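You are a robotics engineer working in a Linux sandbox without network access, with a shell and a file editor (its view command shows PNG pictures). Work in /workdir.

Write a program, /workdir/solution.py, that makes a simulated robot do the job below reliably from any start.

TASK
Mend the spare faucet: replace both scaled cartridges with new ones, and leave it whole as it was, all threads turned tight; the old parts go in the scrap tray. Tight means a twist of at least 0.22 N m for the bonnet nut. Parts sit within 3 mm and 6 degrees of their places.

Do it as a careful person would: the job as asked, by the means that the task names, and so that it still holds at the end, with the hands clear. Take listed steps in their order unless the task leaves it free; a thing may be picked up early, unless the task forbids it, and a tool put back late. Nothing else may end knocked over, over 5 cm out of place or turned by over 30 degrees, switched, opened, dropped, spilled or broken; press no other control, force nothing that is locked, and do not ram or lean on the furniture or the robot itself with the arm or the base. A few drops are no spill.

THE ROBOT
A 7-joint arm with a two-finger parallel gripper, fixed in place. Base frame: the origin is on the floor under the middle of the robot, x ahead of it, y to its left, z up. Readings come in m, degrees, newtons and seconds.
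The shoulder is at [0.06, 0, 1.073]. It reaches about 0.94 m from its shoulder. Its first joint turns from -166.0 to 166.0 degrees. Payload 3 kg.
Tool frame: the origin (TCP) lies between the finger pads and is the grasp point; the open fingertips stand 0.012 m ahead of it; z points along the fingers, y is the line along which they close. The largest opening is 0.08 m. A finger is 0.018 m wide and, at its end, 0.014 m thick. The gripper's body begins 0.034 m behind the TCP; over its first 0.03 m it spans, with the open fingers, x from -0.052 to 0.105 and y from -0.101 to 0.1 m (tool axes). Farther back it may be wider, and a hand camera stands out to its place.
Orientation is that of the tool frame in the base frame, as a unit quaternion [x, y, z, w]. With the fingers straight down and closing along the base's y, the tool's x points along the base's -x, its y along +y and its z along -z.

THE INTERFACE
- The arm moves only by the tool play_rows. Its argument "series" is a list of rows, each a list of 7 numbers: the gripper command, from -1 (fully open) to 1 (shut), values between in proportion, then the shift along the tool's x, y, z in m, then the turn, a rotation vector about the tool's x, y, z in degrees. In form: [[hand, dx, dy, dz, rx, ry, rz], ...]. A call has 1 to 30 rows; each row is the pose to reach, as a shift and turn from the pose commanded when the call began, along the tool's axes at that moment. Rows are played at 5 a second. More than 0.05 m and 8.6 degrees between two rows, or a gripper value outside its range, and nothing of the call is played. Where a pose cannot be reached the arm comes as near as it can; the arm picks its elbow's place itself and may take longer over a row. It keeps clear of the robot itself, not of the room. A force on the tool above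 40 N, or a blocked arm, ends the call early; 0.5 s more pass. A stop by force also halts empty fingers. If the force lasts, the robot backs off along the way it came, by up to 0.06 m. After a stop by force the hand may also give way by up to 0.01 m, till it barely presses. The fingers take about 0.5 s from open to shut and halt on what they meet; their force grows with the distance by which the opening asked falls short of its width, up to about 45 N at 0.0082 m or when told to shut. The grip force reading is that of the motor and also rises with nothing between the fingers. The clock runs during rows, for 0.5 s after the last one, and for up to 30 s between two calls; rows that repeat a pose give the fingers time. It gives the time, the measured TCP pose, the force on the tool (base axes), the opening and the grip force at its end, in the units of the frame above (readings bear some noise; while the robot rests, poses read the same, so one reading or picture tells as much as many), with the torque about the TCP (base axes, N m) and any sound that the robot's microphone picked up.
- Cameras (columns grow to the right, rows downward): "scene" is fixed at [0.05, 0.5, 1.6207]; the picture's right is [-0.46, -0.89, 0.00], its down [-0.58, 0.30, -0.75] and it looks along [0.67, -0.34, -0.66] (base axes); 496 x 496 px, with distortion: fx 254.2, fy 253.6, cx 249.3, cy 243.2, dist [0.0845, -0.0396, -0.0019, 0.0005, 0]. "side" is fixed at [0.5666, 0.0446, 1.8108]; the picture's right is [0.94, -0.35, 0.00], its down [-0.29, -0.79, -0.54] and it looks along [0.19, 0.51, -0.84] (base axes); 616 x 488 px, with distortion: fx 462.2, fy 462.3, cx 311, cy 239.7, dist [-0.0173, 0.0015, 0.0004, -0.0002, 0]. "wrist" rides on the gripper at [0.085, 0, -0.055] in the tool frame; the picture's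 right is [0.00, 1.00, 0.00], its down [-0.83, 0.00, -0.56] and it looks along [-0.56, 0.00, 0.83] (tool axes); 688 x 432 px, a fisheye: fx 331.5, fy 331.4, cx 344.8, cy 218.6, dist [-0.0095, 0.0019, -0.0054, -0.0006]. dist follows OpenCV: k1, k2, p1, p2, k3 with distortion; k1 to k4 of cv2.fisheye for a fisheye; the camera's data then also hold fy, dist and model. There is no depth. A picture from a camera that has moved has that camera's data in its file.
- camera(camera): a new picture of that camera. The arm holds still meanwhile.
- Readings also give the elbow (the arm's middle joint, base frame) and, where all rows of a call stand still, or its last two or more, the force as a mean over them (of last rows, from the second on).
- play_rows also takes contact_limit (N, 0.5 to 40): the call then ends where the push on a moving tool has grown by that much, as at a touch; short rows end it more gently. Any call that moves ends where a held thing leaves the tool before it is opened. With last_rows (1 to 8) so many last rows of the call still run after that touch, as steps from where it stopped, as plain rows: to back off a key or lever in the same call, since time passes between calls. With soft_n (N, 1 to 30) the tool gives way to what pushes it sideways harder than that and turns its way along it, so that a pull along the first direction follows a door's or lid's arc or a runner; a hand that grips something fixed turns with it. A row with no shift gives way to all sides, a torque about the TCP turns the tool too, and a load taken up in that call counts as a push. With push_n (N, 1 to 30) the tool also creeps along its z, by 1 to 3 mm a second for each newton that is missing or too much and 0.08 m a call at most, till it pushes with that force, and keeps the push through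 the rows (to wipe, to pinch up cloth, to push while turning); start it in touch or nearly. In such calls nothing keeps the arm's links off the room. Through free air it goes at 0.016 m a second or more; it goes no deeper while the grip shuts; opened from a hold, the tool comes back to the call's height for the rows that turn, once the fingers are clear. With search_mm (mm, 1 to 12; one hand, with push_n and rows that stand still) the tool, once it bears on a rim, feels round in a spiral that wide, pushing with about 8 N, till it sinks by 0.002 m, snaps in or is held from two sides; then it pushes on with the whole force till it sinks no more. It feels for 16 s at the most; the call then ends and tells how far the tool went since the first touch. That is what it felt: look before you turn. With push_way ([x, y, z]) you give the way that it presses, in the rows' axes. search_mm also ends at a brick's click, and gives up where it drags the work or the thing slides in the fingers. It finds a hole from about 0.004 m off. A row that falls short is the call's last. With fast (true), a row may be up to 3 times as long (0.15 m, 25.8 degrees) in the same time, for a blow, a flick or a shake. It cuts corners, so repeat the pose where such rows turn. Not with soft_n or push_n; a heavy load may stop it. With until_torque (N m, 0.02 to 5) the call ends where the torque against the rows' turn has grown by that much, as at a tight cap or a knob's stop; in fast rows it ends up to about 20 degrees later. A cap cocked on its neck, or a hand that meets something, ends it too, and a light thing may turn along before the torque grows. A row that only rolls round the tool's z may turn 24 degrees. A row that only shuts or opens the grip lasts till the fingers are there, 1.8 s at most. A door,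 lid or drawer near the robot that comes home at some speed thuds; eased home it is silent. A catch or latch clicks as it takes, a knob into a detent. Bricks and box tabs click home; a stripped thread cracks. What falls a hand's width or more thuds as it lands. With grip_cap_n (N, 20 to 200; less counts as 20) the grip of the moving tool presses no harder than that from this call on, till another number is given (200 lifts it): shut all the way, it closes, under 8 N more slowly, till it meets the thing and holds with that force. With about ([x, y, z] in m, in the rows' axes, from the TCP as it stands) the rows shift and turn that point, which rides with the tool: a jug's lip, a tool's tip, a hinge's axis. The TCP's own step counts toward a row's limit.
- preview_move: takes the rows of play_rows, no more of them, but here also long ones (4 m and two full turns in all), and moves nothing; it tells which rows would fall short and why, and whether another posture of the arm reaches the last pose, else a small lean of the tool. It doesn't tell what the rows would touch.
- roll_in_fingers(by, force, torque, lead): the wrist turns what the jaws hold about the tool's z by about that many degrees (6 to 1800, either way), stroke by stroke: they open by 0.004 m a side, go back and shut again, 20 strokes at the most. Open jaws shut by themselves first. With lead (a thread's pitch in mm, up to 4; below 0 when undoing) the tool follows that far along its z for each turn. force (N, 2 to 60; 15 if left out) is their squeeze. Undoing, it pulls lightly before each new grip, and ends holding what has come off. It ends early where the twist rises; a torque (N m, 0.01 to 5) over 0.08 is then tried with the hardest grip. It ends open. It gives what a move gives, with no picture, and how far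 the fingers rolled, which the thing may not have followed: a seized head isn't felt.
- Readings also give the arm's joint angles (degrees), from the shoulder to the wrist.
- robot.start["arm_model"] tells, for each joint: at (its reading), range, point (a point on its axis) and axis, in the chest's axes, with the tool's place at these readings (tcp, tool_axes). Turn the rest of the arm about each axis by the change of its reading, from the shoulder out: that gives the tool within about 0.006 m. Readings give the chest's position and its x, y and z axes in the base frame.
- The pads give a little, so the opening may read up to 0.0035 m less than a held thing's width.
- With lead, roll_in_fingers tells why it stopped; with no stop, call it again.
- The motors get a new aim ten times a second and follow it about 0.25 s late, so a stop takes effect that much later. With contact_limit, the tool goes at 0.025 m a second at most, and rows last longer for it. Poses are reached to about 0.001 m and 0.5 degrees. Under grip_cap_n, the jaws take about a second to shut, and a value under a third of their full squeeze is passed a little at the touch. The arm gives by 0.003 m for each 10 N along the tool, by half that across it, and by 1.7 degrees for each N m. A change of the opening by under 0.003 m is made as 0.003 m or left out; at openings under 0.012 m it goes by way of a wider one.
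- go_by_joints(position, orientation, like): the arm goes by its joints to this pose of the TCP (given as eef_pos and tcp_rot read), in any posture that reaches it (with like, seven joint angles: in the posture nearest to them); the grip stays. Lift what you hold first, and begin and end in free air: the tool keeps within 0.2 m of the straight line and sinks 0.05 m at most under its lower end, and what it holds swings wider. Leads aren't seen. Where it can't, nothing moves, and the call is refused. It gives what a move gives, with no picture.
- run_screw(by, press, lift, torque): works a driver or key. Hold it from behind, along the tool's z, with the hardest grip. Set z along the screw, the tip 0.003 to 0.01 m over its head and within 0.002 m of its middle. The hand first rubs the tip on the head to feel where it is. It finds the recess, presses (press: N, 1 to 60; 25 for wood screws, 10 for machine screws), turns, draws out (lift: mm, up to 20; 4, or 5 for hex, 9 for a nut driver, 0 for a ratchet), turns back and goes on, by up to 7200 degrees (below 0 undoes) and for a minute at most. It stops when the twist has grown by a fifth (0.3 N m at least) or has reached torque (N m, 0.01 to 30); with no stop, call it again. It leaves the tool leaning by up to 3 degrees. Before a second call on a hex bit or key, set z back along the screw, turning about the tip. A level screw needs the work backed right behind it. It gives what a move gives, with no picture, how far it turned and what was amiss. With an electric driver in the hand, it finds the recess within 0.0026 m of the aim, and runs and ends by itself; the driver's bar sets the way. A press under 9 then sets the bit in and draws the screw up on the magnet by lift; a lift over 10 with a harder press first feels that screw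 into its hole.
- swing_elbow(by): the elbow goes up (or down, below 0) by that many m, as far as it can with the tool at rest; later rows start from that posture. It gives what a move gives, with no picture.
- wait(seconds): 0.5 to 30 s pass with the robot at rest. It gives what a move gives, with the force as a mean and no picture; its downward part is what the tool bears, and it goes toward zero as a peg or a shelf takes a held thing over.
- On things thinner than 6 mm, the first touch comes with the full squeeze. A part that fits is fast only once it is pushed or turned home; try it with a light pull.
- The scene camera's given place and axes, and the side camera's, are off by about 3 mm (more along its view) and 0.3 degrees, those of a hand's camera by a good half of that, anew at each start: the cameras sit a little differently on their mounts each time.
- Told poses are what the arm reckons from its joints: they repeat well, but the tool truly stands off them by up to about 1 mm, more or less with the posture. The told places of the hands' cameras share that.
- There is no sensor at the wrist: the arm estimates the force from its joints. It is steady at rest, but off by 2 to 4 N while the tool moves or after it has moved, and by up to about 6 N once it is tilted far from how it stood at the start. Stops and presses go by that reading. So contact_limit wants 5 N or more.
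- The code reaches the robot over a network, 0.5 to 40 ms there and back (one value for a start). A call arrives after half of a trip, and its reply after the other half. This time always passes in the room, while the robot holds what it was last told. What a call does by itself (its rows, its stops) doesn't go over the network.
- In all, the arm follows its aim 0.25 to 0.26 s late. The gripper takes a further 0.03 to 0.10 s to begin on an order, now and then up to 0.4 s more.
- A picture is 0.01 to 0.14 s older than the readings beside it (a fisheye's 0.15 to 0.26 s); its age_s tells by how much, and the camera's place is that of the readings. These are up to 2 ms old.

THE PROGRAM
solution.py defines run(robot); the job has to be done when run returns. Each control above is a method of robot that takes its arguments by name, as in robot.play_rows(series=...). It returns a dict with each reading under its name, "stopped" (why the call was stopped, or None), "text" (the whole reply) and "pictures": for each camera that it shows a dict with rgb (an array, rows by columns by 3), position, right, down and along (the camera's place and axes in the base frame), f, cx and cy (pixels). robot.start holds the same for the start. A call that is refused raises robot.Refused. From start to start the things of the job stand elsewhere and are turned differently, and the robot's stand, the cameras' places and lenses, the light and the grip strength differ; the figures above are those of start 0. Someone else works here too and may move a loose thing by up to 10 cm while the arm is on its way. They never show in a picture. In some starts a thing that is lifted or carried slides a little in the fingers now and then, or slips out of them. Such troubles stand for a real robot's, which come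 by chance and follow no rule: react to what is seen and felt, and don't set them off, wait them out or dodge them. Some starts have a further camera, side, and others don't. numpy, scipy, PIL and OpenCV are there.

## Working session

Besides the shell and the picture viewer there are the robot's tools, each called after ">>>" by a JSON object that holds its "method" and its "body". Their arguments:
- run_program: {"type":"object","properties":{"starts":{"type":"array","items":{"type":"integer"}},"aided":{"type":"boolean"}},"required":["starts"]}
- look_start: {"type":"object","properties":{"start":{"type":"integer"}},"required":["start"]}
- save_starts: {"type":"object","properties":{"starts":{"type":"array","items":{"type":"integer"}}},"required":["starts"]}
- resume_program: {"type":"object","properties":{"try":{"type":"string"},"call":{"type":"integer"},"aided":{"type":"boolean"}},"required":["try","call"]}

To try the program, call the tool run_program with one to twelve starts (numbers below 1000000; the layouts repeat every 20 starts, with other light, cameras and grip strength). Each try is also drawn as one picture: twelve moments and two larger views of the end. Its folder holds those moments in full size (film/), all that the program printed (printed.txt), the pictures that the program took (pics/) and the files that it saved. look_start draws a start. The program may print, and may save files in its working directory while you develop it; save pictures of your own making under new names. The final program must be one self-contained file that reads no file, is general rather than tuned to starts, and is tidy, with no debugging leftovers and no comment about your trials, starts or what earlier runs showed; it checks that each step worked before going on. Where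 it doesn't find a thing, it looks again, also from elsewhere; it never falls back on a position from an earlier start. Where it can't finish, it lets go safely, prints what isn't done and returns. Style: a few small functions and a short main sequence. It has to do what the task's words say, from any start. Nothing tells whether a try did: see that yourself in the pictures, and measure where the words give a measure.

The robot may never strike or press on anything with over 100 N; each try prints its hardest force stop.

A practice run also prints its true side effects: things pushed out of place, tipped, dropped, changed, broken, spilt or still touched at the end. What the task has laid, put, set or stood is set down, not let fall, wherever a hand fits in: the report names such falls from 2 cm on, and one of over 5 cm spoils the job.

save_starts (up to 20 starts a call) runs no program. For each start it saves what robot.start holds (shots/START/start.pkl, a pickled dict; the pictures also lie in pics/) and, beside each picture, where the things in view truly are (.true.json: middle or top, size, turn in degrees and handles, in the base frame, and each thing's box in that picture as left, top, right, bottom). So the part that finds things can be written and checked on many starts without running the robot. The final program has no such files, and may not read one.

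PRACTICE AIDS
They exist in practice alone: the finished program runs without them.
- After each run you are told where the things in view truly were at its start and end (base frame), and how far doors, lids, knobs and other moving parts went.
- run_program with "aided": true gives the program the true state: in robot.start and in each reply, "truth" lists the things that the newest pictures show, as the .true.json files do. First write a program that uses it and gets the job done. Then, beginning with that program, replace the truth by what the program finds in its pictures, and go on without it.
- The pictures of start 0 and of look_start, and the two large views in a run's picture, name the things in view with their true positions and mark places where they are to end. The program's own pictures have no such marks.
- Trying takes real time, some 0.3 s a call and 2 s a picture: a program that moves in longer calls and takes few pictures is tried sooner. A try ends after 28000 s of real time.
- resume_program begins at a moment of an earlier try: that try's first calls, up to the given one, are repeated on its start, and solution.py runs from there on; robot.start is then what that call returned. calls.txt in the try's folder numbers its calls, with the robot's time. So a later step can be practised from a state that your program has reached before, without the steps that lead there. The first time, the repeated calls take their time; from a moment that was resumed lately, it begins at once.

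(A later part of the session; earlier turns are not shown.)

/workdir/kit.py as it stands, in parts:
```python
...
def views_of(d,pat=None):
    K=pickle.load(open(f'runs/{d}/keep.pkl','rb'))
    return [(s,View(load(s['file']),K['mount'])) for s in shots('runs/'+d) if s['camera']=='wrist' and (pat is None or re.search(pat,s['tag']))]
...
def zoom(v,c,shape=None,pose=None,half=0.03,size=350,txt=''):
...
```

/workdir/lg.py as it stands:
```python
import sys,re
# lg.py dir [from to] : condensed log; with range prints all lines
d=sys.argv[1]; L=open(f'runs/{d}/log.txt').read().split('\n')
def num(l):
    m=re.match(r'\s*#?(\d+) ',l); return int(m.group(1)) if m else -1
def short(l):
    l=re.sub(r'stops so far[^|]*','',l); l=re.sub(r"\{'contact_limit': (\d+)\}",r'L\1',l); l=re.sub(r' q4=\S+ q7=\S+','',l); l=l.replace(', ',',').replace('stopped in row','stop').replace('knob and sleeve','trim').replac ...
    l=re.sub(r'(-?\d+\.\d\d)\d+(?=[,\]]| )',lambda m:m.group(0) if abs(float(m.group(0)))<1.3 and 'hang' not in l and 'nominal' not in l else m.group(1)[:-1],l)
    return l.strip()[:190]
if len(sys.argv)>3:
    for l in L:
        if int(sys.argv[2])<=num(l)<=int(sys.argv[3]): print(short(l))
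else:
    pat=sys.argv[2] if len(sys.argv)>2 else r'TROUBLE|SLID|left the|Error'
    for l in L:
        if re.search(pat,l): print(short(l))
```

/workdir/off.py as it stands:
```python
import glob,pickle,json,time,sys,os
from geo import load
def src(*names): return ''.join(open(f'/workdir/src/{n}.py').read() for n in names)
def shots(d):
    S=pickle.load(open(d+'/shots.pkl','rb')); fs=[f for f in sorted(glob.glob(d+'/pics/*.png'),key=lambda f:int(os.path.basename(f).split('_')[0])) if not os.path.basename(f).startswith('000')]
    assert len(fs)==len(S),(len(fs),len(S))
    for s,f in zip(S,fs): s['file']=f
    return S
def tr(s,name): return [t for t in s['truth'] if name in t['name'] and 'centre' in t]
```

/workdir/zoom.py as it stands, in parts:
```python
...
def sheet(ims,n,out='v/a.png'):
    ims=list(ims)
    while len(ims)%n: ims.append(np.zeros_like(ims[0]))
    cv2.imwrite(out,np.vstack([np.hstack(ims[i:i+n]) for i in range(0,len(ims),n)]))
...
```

>>> {"method": "run_program", "body": {"starts": [0,1,2,3,5,6], "aided": true}}

```text
start 0: the program ran to its end; ended at 456 s after 221 calls; force stops 0; side effects: fc knob cold broken; picture: runs/054_start0/film.png
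truly, at the start (base frame, m): spare faucet middle [0.606, 0.457, 0.919], turned -86.0 degrees; brass cartridge middle [0.648, 0.632, 0.9], turned -70.0 degrees; trim sleeve middle [0.629, 0.534, 0.928], turned -86.0 degrees; brass cartridge middle [0.701, 0.651, 0.9], turned -70.0 degrees; trim sleeve middle [0.641, 0.385, 0.928], turned -86.0 degrees; hot knob middle [0.629, 0.534, 0.968], turned -86.0 degrees; cold knob middle [0.641, 0.385, 0.968], turned -86.0 degrees; scrap tray top [0.636, 0.237, 0.864], turned -103.0 degrees; scrap tray middle [0.636, 0.237, 0.872], turned -103.0 degrees; salt crock middle [0.818, 0.235, 0.898], turned -90.0 degrees
truly, at the end (base frame, m): spare faucet middle [0.606, 0.457, 0.919], turned -86.0 degrees; brass cartridge middle [0.648, 0.632, 0.9], turned -70.0 degrees; trim sleeve middle [0.629, 0.533, 0.928], turned -81.0 degrees; brass cartridge middle [0.701, 0.651, 0.9], turned -70.0 degrees; trim sleeve middle [0.55, 0.365, 0.884], turned -57.0 degrees; hot knob middle [0.629, 0.534, 0.968], turned -79.0 degrees; bonnet nut middle [0.641, 0.385, 0.931], turned -86.0 degrees; cold knob middle [7.148, -15.941, -59.986], turned -130.0 degrees; scaled cartridge middle [0.641, 0.385, 0.94], turned -86.0 degrees; scrap tray top [0.636, 0.237, 0.864], turned -103.0 degrees; glass blending bowl middle [0.812, 0.372, 0.885], turned -90.0 degrees; scrap tray middle [0.636, 0.237, 0.872], turned -103.0 degrees; tablet press lever middle [0.943, 0.48, 1.017], turned to 95.0 degrees (shut 0.0, open 95.0); vitamin tablet middle [0.776, 0.574, 0.867], turned -90.0 degrees; cartridge holder middle [0.674, 0.642, 0.871], turned -70.0 degrees; vitamin tablet middle [0.776, 0.602, 0.867], turned -90.0 degrees
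truly, parts that move: tablet press lever turns from 0 (shut) to 95 (open) degrees: 95 at the start, 95 to 95 on the way, 95 at the end; top right bench drawer slides from 0 (shut) to 359 (open) mm: 0 at the start, 0 to 0 on the way, 0 at the end; saturday morning lid turns from 0 (shut) to 110 (open) degrees: -0 at the start, -0 to -0 on the way, -0 at the end; friday morning lid turns from 0 (shut) to 110 (open) degrees: -0 at the start, -0 to -0 on the way, -0 at the end
ok
gave up
Both cartridges are replaced.
cpu 210

start 1: the program ran to its end; ended at 450 s after 230 calls; force stops 0; side effects: none; picture: runs/054_start1/film.png
truly, at the start (base frame, m): spare faucet middle [0.539, 0.362, 0.919], turned -99.0 degrees; brass cartridge middle [0.587, 0.596, 0.894], turned -35.0 degrees; trim sleeve middle [0.58, 0.432, 0.928], turned -99.0 degrees; brass cartridge middle [0.461, 0.533, 0.894], turned 79.0 degrees; trim sleeve middle [0.557, 0.283, 0.928], turned -99.0 degrees; hot knob middle [0.58, 0.432, 0.968], turned -99.0 degrees; cold knob middle [0.557, 0.283, 0.968], turned -99.0 degrees; scrap tray top [0.52, 0.154, 0.864], turned -88.0 degrees; scrap tray middle [0.52, 0.154, 0.872], turned -88.0 degrees
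truly, at the end (base frame, m): spare faucet middle [0.54, 0.362, 0.919], turned -99.0 degrees; brass cartridge middle [0.587, 0.596, 0.894], turned -35.0 degrees; trim sleeve middle [0.695, 0.356, 0.892], turned 2.0 degrees; brass cartridge middle [0.461, 0.533, 0.894], turned 79.0 degrees; trim sleeve middle [0.474, 0.321, 0.882], turned 2.0 degrees; bonnet nut middle [0.58, 0.432, 0.931], turned -99.0 degrees; hot knob middle [0.688, 0.19, 0.877], turned -42.0 degrees; bonnet nut middle [0.558, 0.283, 0.931], turned -99.0 degrees; cold knob middle [0.454, 0.261, 0.88], turned -113.0 degrees; scaled cartridge middle [0.58, 0.432, 0.94], turned -99.0 degrees; scaled cartridge middle [0.558, 0.283, 0.94], turned -99.0 degrees; scrap tray top [0.52, 0.154, 0.864], turned -88.0 degrees; scrap tray middle [0.52, 0.154, 0.872], turned -88.0 degrees; glass blending bowl middle [0.762, 0.272, 0.885], turned -90.0 degrees; top right bench drawer middle [0.616, 0.346, 0.714], slid to 0.0 (shut 0.0, open 0.359); cartridge holder middle [0.605, 0.545, 0.871], turned -90.0 degrees
truly, parts that move: tablet press lever turns from 0 (shut) to 95 (open) degrees: 95 at the start, 95 to 95 on the way, 95 at the end; saturday morning lid turns from 0 (shut) to 110 (open) degrees: -0 at the start, -0 to -0 on the way, -0 at the end; friday morning lid turns from 0 (shut) to 110 (open) degrees: -0 at the start, -0 to -0 on the way, -0 at the end; thursday morning lid turns from 0 (shut) to 110 (open) degrees: -0 at the start, -0 to -0 on the way, -0 at the end; top right bench drawer slides from 0 (shut) to 359 (open) mm: 0 at the start, 0 to 0 on the way, 0 at the end; mirror dimmer turns from 0 (shut) to 120 (open) degrees: 0 at the start, 0 to 0 on the way, 0 at the end
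gave up
gave up
Both cartridges are replaced.
cpu 222

start 2: the program ran to its end; ended at 635 s after 352 calls; force stops 0; side effects: none; picture: runs/054_start2/film.png
truly, at the start (base frame, m): spare faucet middle [0.459, 0.497, 0.919], turned -95.0 degrees; brass cartridge middle [0.58, 0.725, 0.894], turned 117.0 degrees; trim sleeve middle [0.495, 0.569, 0.928], turned -95.0 degrees; brass cartridge middle [0.351, 0.663, 0.894], turned 19.0 degrees; trim sleeve middle [0.481, 0.42, 0.928], turned -95.0 degrees; hot knob middle [0.495, 0.569, 0.968], turned -95.0 degrees; cold knob middle [0.481, 0.42, 0.968], turned -95.0 degrees; scrap tray top [0.478, 0.272, 0.864], turned -92.0 degrees; scrap tray middle [0.478, 0.272, 0.872], turned -92.0 degrees; salt crock middle [0.668, 0.285, 0.898], turned -90.0 degrees
truly, at the end (base frame, m): spare faucet middle [0.459, 0.497, 0.919], turned -95.0 degrees; brass cartridge middle [0.58, 0.725, 0.894], turned 117.0 degrees; trim sleeve middle [0.496, 0.57, 0.928], turned -99.0 degrees; brass cartridge middle [0.351, 0.663, 0.894], turned 19.0 degrees; trim sleeve middle [0.481, 0.42, 0.928], turned -94.0 degrees; hot knob middle [0.495, 0.569, 0.968], turned -108.0 degrees; cold knob middle [0.481, 0.42, 0.968], turned -94.0 degrees; scrap tray top [0.478, 0.272, 0.864], turned -92.0 degrees; scrap tray middle [0.478, 0.272, 0.872], turned -92.0 degrees; glass blending bowl middle [0.662, 0.422, 0.885], turned -90.0 degrees; salt crock middle [0.668, 0.285, 0.898], turned -90.0 degrees; tablet press middle [0.7, 0.53, 0.886], turned -90.0 degrees; vitamin tablet middle [0.626, 0.624, 0.867], turned -90.0 degrees; tablet press lever middle [0.793, 0.53, 1.017], turned to 95.0 degrees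 (shut 0.0, open 95.0); calcium tablet middle [0.654, 0.624, 0.867], turned -90.0 degrees; vitamin tablet middle [0.626, 0.652, 0.867], turned -90.0 degrees
truly, parts that move: tablet press lever turns from 0 (shut) to 95 (open) degrees: 95 at the start, 95 to 95 on the way, 95 at the end; saturday morning lid turns from 0 (shut) to 110 (open) degrees: -0 at the start, -0 to -0 on the way, -0 at the end; friday morning lid turns from 0 (shut) to 110 (open) degrees: -0 at the start, -0 to -0 on the way, -0 at the end; top right bench drawer slides from 0 (shut) to 359 (open) mm: 0 at the start, 0 to 0 on the way, 0 at the end; thursday morning lid turns from 0 (shut) to 110 (open) degrees: -0 at the start, -0 to -0 on the way, -0 at the end; wednesday morning lid turns from 0 (shut) to 110 (open) degrees: -0 at the start, -0 to -0 on the way, -0 at the end
ok
ok
Both cartridges are replaced.
cpu 195

start 3: the program ran to its end; ended at 482 s after 226 calls; force stops 0; side effects: none; picture: runs/054_start3/film.png
truly, at the start (base frame, m): spare faucet middle [0.478, 0.494, 0.919], turned -93.0 degrees; brass cartridge middle [0.408, 0.665, 0.894], turned -14.0 degrees; trim sleeve middle [0.512, 0.568, 0.928], turned -93.0 degrees; brass cartridge middle [0.624, 0.601, 0.894], turned -172.0 degrees; trim sleeve middle [0.504, 0.418, 0.928], turned -93.0 degrees; hot knob middle [0.512, 0.568, 0.968], turned -93.0 degrees; cold knob middle [0.504, 0.418, 0.968], turned -93.0 degrees; scrap tray top [0.467, 0.284, 0.864], turned -93.0 degrees; scrap tray middle [0.467, 0.284, 0.872], turned -93.0 degrees
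truly, at the end (base frame, m): spare faucet middle [0.478, 0.494, 0.919], turned -93.0 degrees; brass cartridge middle [0.408, 0.665, 0.894], turned -14.0 degrees; trim sleeve middle [0.6, 0.254, 0.884], turned 156.0 degrees; brass cartridge middle [0.405, 0.603, 0.894], turned 129.0 degrees; trim sleeve middle [0.424, 0.396, 0.882], turned -91.0 degrees; bonnet nut middle [0.512, 0.568, 0.931], turned -92.0 degrees; hot knob middle [0.851, 0.05, 0.052], turned -100.0 degrees; bonnet nut middle [0.504, 0.418, 0.931], turned -93.0 degrees; cold knob middle [0.413, 0.404, 0.921], turned -89.0 degrees; scaled cartridge middle [0.511, 0.568, 0.94], turned -93.0 degrees; scaled cartridge middle [0.504, 0.418, 0.94], turned -93.0 degrees; scrap tray top [0.467, 0.284, 0.864], turned -93.0 degrees; scrap tray middle [0.467, 0.284, 0.872], turned -93.0 degrees; glass blending bowl middle [0.712, 0.422, 0.885], turned -90.0 degrees; salt crock middle [0.718, 0.285, 0.898], turned -90.0 degrees; cartridge holder middle [0.555, 0.695, 0.871], turned -90.0 degrees
truly, parts that move: saturday morning lid turns from 0 (shut) to 110 (open) degrees: -0 at the start, -0 to -0 on the way, -0 at the end; top right bench drawer slides from 0 (shut) to 359 (open) mm: 0 at the start, 0 to 0 on the way, 0 at the end; mirror dimmer turns from 0 (shut) to 120 (open) degrees: 0 at the start, 0 to 0 on the way, 0 at the end; friday morning lid turns from 0 (shut) to 110 (open) degrees: -0 at the start, -0 to -0 on the way, -0 at the end; tablet press lever turns from 0 (shut) to 95 (open) degrees: 95 at the start, 95 to 95 on the way, 95 at the end
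gave up
gave up
Both cartridges are replaced.
cpu 247

start 5: the program ran to its end; ended at 960 s after 462 calls; force stops 0; side effects: fc knob hot broken; picture: runs/054_start5/film.png
truly, at the start (base frame, m): spare faucet middle [0.489, 0.4, 0.919], turned -93.0 degrees; brass cartridge middle [0.455, 0.56, 0.894], turned -65.0 degrees; trim sleeve middle [0.522, 0.474, 0.928], turned -93.0 degrees; brass cartridge middle [0.445, 0.624, 0.894], turned 36.0 degrees; trim sleeve middle [0.515, 0.324, 0.928], turned -93.0 degrees; hot knob middle [0.522, 0.474, 0.968], turned -93.0 degrees; cold knob middle [0.515, 0.324, 0.968], turned -93.0 degrees; scrap tray top [0.477, 0.185, 0.864], turned -102.0 degrees; scrap tray middle [0.477, 0.185, 0.872], turned -102.0 degrees
truly, at the end (base frame, m): spare faucet middle [0.489, 0.4, 0.919], turned -93.0 degrees; brass cartridge middle [0.455, 0.56, 0.894], turned -65.0 degrees; trim sleeve middle [0.522, 0.473, 0.928], turned -132.0 degrees; brass cartridge middle [0.445, 0.624, 0.894], turned 36.0 degrees; trim sleeve middle [0.519, 0.328, 0.952], turned -91.0 degrees; hot knob middle [7.05, -14.985, -60.0], turned 171.0 degrees; bonnet nut middle [0.515, 0.324, 0.931], turned -92.0 degrees; cold knob middle [0.666, 0.374, 0.88], turned -166.0 degrees; scaled cartridge middle [0.522, 0.474, 0.94], turned -93.0 degrees; scrap tray top [0.477, 0.185, 0.864], turned -102.0 degrees; glass blending bowl middle [0.718, 0.31, 0.885], turned -95.0 degrees; tablet press lever middle [0.843, 0.43, 1.017], turned to 95.0 degrees (shut 0.0, open 95.0); tablet press middle [0.75, 0.43, 0.886], turned -90.0 degrees; vitamin tablet middle [0.676, 0.524, 0.867], turned -90.0 degrees; calcium tablet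 middle [0.704, 0.524, 0.867], turned -90.0 degrees; salt crock middle [0.718, 0.185, 0.898], turned -90.0 degrees
truly, parts that move: tablet press lever turns from 0 (shut) to 95 (open) degrees: 95 at the start, 95 to 95 on the way, 95 at the end; saturday morning lid turns from 0 (shut) to 110 (open) degrees: -0 at the start, -0 to -0 on the way, -0 at the end; friday morning lid turns from 0 (shut) to 110 (open) degrees: -0 at the start, -0 to -0 on the way, -0 at the end; top right bench drawer slides from 0 (shut) to 359 (open) mm: 0 at the start, 0 to 0 on the way, 0 at the end; thursday morning lid turns from 0 (shut) to 110 (open) degrees: -0 at the start, -0 to -0 on the way, -0 at the end; mirror dimmer turns from 0 (shut) to 120 (open) degrees: 0 at the start, 0 to 0 on the way, 0 at the end; wednesday morning lid turns from 0 (shut) to 110 (open) degrees: -0 at the start, -0 to -0 on the way, -0 at the end; makeup mirror head turns from 0 (shut) to 35 (open) degrees: -0 at the start, -0 to -0 on the way, -0 at the end
gave up
gave up
Both cartridges are replaced.
cpu 501

start 6: the program ran to its end; ended at 832 s after 426 calls; force stops 0; side effects: none; picture: runs/054_start6/film.png
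truly, at the start (base frame, m): spare faucet middle [0.535, 0.47, 0.919], turned -80.0 degrees; brass cartridge middle [0.667, 0.36, 0.894], turned 94.0 degrees; trim sleeve middle [0.551, 0.549, 0.928], turned -80.0 degrees; brass cartridge middle [0.607, 0.659, 0.9], turned -95.0 degrees; trim sleeve middle [0.576, 0.401, 0.928], turned -80.0 degrees; hot knob middle [0.551, 0.549, 0.968], turned -80.0 degrees; cold knob middle [0.576, 0.401, 0.968], turned -80.0 degrees; scrap tray top [0.555, 0.244, 0.864], turned -93.0 degrees
truly, at the end (base frame, m): spare faucet middle [0.535, 0.47, 0.919], turned -80.0 degrees; brass cartridge middle [0.667, 0.36, 0.894], turned 94.0 degrees; trim sleeve middle [0.55, 0.549, 0.928], turned -77.0 degrees; brass cartridge middle [0.607, 0.659, 0.9], turned -95.0 degrees; trim sleeve middle [0.576, 0.402, 0.928], turned -78.0 degrees; hot knob middle [0.429, 0.628, 0.877], turned -29.0 degrees; cold knob middle [0.576, 0.401, 0.968], turned -81.0 degrees; scaled cartridge middle [0.551, 0.549, 0.94], turned -80.0 degrees; scrap tray top [0.555, 0.244, 0.864], turned -93.0 degrees; scrap tray middle [0.555, 0.244, 0.872], turned -93.0 degrees; glass blending bowl middle [0.762, 0.372, 0.885], turned -90.0 degrees; vitamin tablet middle [0.726, 0.574, 0.867], turned -90.0 degrees; salt crock middle [0.768, 0.235, 0.898], turned -90.0 degrees; tablet press middle [0.8, 0.48, 0.886], turned -90.0 degrees; calcium tablet middle [0.754, 0.574, 0.867], turned -90.0 degrees; tablet dish middle [0.74, 0.6, 0.868], turned -90.0 degrees
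truly, parts that move: tablet press lever turns from 0 (shut) to 95 (open) degrees: 95 at the start, 95 to 95 on the way, 95 at the end; saturday morning lid turns from 0 (shut) to 110 (open) degrees: -0 at the start, -0 to -0 on the way, -0 at the end; friday morning lid turns from 0 (shut) to 110 (open) degrees: -0 at the start, -0 to -0 on the way, -0 at the end; top right bench drawer slides from 0 (shut) to 359 (open) mm: 0 at the start, 0 to 0 on the way, 0 at the end; thursday morning lid turns from 0 (shut) to 110 (open) degrees: -0 at the start, -0 to -0 on the way, -0 at the end; wednesday morning lid turns from 0 (shut) to 110 (open) degrees: -0 at the start, -0 to -0 on the way, -0 at the end; tuesday morning lid turns from 0 (shut) to 110 (open) degrees: -0 at the start, -0 to -0 on the way, -0 at the end
gave up
ok
Both cartridges are replaced.
cpu 372
```

```bash
cd /workdir; for s in 1 3 5 6; do echo == $s; python3 lg.py 054_start$s 'DROPPED|TROUBLE|GAVE|SHIFTED|found' | sed -E 's/(found [a-z ]+\[[^]]*\]).*/\1/' | cut -c1-120; done
```

```text
== 1
#41 [73] DROPPED set hot knob and [0.6763,0.3181,1.0452]
#41 [73] TROUBLE set hot trim the part slipped out of the fingers
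#68 [106] found hot trim
#68 [106] found sleeve [0.698,0.1872,0.8543,342.75,90.0,0.3605]
#68 [106] found hot knob [0.691,0.3515,0.8786,322.5,90.0,0.362]
#71 [141] TROUBLE grasp sleeve the sleeve is not where it should be
#98 [171] found sleeve [0.7002,0.1862,0.8498,345.0,90.0,0.377]
#101 [206] TROUBLE grasp sleeve the sleeve is not where it should be
#128 [236] found sleeve [0.6998,0.1869,0.8498,347.5,90.0,0.3898]
#131 [271] TROUBLE grasp sleeve the sleeve is not where it should be
#131 [271] GAVE UP the sleeve could not be dealt with
#159 [321] DROPPED offer cold knob and [0.458,0.2729,0.9998]
#159 [321] TROUBLE offer cold trim the part slipped out of the fingers
#186 [350] found cold trim [0.4568,0.2567,0.8588,0.0,0.0,0.5406]
#192 [380] TROUBLE grasp cold trim the fingers did not get down to the cold trim
#219 [410] found cold trim [0.455,0.2582,0.8599,0.0,0.0,0.552]
#226 [441] TROUBLE grasp cold trim the fingers missed the cold trim
#226 [441] GAVE UP the cold trim could not be dealt with
== 3
#43 [71] DROPPED set hot knob and [0.5411,0.5409,1.0445]
#43 [71] TROUBLE set hot trim the part slipped out of the fingers
#70 [104] found hot trim
#70 [104] found sleeve [0.5973,0.557,0.8619,259.5,90.0,0.3925]
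#70 [104] found hot knob [0.5315,0.5943,0.9008,235.5,90.0,0.2148]
#95 [180] TROUBLE grasp sleeve the fingers missed the sleeve
#123 [218] found sleeve [0.6282,0.5715,0.8612,0.0,180.0,0.5521]
#148 [300] TROUBLE grasp hot knob the hot knob is not where it should be
#175 [334] found hot knob [0.5332,0.5939,0.9008,232.5,90.0,0.2588]
#178 [367] TROUBLE grasp hot knob the hot knob is not where it should be
#205 [402] found hot knob [0.5727,0.271,0.8466,324.0,90.0,0.2513]
#209 [440] TROUBLE grasp hot knob the hot knob is not where it should be
#209 [440] GAVE UP the hot knob could not be dealt with
#220 [467] DROPPED set cold knob and [0.4123,0.4074,0.9395]
#220 [467] TROUBLE set cold trim the part slipped out of the fingers
#221 [468] TROUBLE set cold knob there is no free place for the cold knob
#222 [471] TROUBLE set cold knob there is no free place for the cold knob
#222 [471] GAVE UP the cold trim could not be dealt with
== 5
#60 [103] DROPPED offer hot knob and [0.5138,0.4627,1.0491]
#60 [103] TROUBLE offer hot trim the part slipped out of the fingers
#87 [134] found hot trim
#87 [134] found sleeve [0.5025,0.4435,0.9075,243.0,90.0,0.4359]
#87 [134] found hot knob [0.525,0.5052,0.9082,255.75,90.0,0.1804]
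#110 [194] found hot knob [0.8337,0.1918,0.8997,231.0,90.0,0.3641]
#110 [194] TROUBLE grasp sleeve the hand has no room at the sleeve
#137 [256] found sleeve [0.5022,0.4432,0.9079,243.0,90.0,0.4439]
#137 [256] TROUBLE grasp sleeve the hand has no room at the sleeve
#164 [315] found sleeve [0.5022,0.4432,0.9082,243.0,90.0,0.4378]
#223 [462] TROUBLE grasp hot knob the hot knob is not where it should be
#250 [494] found hot knob [0.541,0.516,0.8949,258.0,90.0,0.174]
#275 [549] found hot knob [0.5172,0.1185,0.8817,270.0,90.0,0.2216]
#278 [582] TROUBLE grasp hot knob the hot knob is not where it should be
#305 [613] found hot knob [0.557,0.4968,0.9064,214.5,90.0,0.1584]
#330 [652] found hot knob [0.3593,0.14,0.8765,-3.75,90.0,0.3163]
#333 [687] TROUBLE grasp hot knob the hot knob is not where it should be
#333 [687] GAVE UP the hot knob could not be dealt with
#362 [740] DROPPED offer cold knob and [0.5141,0.3233,1.0501]
#362 [740] TROUBLE offer cold trim the part slipped out of the fingers
#389 [770] found cold trim [0.6392,0.3688,0.8442,0.0,0.0,0.1323]
#389 [770] found sleeve [0.6642,0.3733,0.8469,0.0,180.0,0.4302]
#389 [770] found cold knob [0.5219,0.3316,0.9497,0.0,0.0,0.2914]
#396 [814] TROUBLE grasp sleeve the fingers did not get down to the sleeve
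#423 [845] found sleeve [0.6636,0.3724,0.8469,0.0,180.0,0.4495]
#430 [888] TROUBLE grasp sleeve the fingers did not get down to the sleeve
#457 [919] found sleeve [0.6641,0.3731,0.8469,0.0,180.0,0.4663]
#460 [954] TROUBLE grasp sleeve the sleeve is not where it should be
#460 [954] GAVE UP the sleeve could not be dealt with
== 6
#42 [72] DROPPED set hot knob and [0.4738,0.6553,1.0446]
#42 [72] TROUBLE set hot trim the part slipped out of the fingers
#69 [108] found hot trim [0.4815,0.64,0.8553,0.0,0.0,0.4521]
#93 [165] TROUBLE grasp hot trim the fingers missed the hot trim
#120 [199] found hot trim
#120 [199] found sleeve [0.4843,0.7135,0.8602,0.0,0.0,0.6808]
#120 [199] found hot knob [0.4293,0.6265,0.8666,0.0,180.0,0.587]
#164 [316] TROUBLE grasp hot knob the hot knob is not where it should be
#191 [350] found hot knob [0.4296,0.6264,0.8666,0.0,180.0,0.6046]
#194 [384] TROUBLE grasp hot knob the hot knob is not where it should be
#222 [420] found hot knob [0.4298,0.6277,0.8617,0.0,180.0,0.5754]
#225 [455] TROUBLE grasp hot knob the hot knob is not where it should be
#225 [455] GAVE UP the hot knob could not be dealt with
#254 [504] DROPPED offer cold knob and [0.4723,0.3623,0.9829]
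#254 [504] TROUBLE offer cold trim the part slipped out of the fingers
#281 [536] found cold trim [0.4845,0.3631,0.8591,63.0,0.0,0.5203]
#299 [584] TROUBLE offer cold trim the cold trim does not go on
#354 [664] found sleeve [0.4759,0.3671,0.8591,62.4,0.0,0.9706]
#354 [664] found cold knob [0.6613,0.5059,0.8591,152.2,0.0,0.6856]
#357 [698] TROUBLE grasp sleeve the sleeve is not where it should be
#384 [731] found sleeve [0.4915,0.33,0.858,0.0,0.0,0.8966]
#425 [829] SHIFTED
```

```bash
cd /workdir && cat > t65.py <<'EOF'
from kit import *
ims=[]
for d,a,b in (('054_start1',43,69),('054_start1',160,187),('054_start1',193,220),('054_start5',363,390),('054_start6',43,70),('054_start6',94,121),('054_start3',44,71),('054_start5',61,88)):
    V=[(s,v) for s,v in views_of(d) if a<=s['call']<=b]
    T={}
    for s,v in V:
        for t in s['truth']:
            if ('knob' in t['name'] or 'sleeve' in t['name']) and 'centre' in t: T[t['name'],tuple(np.round(t['centre'],2))]=t
    for t in T.values():
        if abs(t['centre'][2]-(0.968 if 'knob' in t['name'] else 0.928))<0.001: continue
        print(d,b,{k:v for k,v in t.items() if k not in('box','handles')})
        if 'knob' in t['name'] and len(ims)<24:
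            for i in (2,6,8,10): ims.append(zoom(V[i][1],np.array(t['centre']),half=0.05,size=240,txt=f'{d[9:]}:{b}'))
sheet(ims,4)
EOF
python3 t65.py | cut -c1-220
```

```text
054_start1 69 {'name': 'trim sleeve', 'centre': [0.695, 0.356, 0.892], 'size': [0.048, 0.048, 0.044], 'yaw': 2.0, 'tilt': 35, 'foot_top_z': [0.856, 0.927]}
054_start1 69 {'name': 'hot knob', 'centre': [0.688, 0.19, 0.877], 'size': [0.044, 0.044, 0.034], 'yaw': -42.0, 'tilt': 180, 'foot_top_z': [0.86, 0.894]}
054_start1 187 {'name': 'trim sleeve', 'centre': [0.695, 0.356, 0.892], 'size': [0.048, 0.048, 0.044], 'yaw': 2.0, 'tilt': 35, 'foot_top_z': [0.856, 0.927]}
054_start1 187 {'name': 'trim sleeve', 'centre': [0.457, 0.273, 0.882], 'size': [0.048, 0.048, 0.044], 'yaw': -97.0, 'tilt': 0, 'foot_top_z': [0.86, 0.904]}
054_start1 187 {'name': 'hot knob', 'centre': [0.688, 0.19, 0.877], 'size': [0.044, 0.044, 0.034], 'yaw': -42.0, 'tilt': 180, 'foot_top_z': [0.86, 0.894]}
054_start1 187 {'name': 'cold knob', 'centre': [0.456, 0.257, 0.921], 'size': [0.044, 0.044, 0.034], 'yaw': -126.0, 'tilt': 0, 'foot_top_z': [0.904, 0.938]}
054_start1 220 {'name': 'trim sleeve', 'centre': [0.695, 0.356, 0.892], 'size': [0.048, 0.048, 0.044], 'yaw': 2.0, 'tilt': 35, 'foot_top_z': [0.856, 0.927]}
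054_start1 220 {'name': 'trim sleeve', 'centre': [0.457, 0.274, 0.882], 'size': [0.048, 0.048, 0.044], 'yaw': -97.0, 'tilt': 0, 'foot_top_z': [0.86, 0.904]}
054_start1 220 {'name': 'hot knob', 'centre': [0.688, 0.19, 0.877], 'size': [0.044, 0.044, 0.034], 'yaw': -42.0, 'tilt': 180, 'foot_top_z': [0.86, 0.894]}
054_start1 220 {'name': 'cold knob', 'centre': [0.454, 0.258, 0.921], 'size': [0.044, 0.044, 0.034], 'yaw': -125.0, 'tilt': 0, 'foot_top_z': [0.904, 0.938]}
054_start5 390 {'name': 'trim sleeve', 'centre': [0.519, 0.328, 0.952], 'size': [0.048, 0.048, 0.044], 'yaw': -91.0, 'tilt': 21, 'foot_top_z': [0.92, 0.985]}
054_start5 390 {'name': 'hot knob', 'centre': [7.05, -14.985, -60.0], 'size': [0.044, 0.044, 0.034], 'yaw': 171.0, 'tilt': 89, 'foot_top_z': [-60.031, -59.968]}
054_start5 390 {'name': 'cold knob', 'centre': [0.666, 0.374, 0.88], 'size': [0.044, 0.044, 0.034], 'yaw': -166.0, 'tilt': 39, 'foot_top_z': [0.847, 0.913]}
054_start6 70 {'name': 'trim sleeve', 'centre': [0.48, 0.653, 0.882], 'size': [0.048, 0.048, 0.044], 'yaw': -90.0, 'tilt': 0, 'foot_top_z': [0.86, 0.904]}
054_start6 70 {'name': 'hot knob', 'centre': [0.481, 0.639, 0.921], 'size': [0.044, 0.044, 0.034], 'yaw': -101.0, 'tilt': 0, 'foot_top_z': [0.904, 0.938]}
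054_start6 121 {'name': 'trim sleeve', 'centre': [0.484, 0.715, 0.882], 'size': [0.048, 0.048, 0.044], 'yaw': -75.0, 'tilt': 0, 'foot_top_z': [0.86, 0.904]}
054_start6 121 {'name': 'hot knob', 'centre': [0.429, 0.628, 0.877], 'size': [0.044, 0.044, 0.034], 'yaw': -29.0, 'tilt': 180, 'foot_top_z': [0.86, 0.894]}
054_start3 71 {'name': 'trim sleeve', 'centre': [0.598, 0.558, 0.883], 'size': [0.048, 0.048, 0.044], 'yaw': -9.0, 'tilt': 90, 'foot_top_z': [0.854, 0.913]}
054_start3 71 {'name': 'hot knob', 'centre': [0.851, 0.05, 0.052], 'size': [0.044, 0.044, 0.034], 'yaw': -100.0, 'tilt': 90, 'foot_top_z': [0.024, 0.08]}
054_start5 88 {'name': 'trim sleeve', 'centre': [0.502, 0.443, 0.93], 'size': [0.048, 0.048, 0.044], 'yaw': -27.0, 'tilt': 90, 'foot_top_z': [0.899, 0.961]}
054_start5 88 {'name': 'hot knob', 'centre': [7.05, -14.985, -60.0], 'size': [0.044, 0.044, 0.034], 'yaw': 171.0, 'tilt': 89, 'foot_top_z': [-60.031, -59.968]}
```

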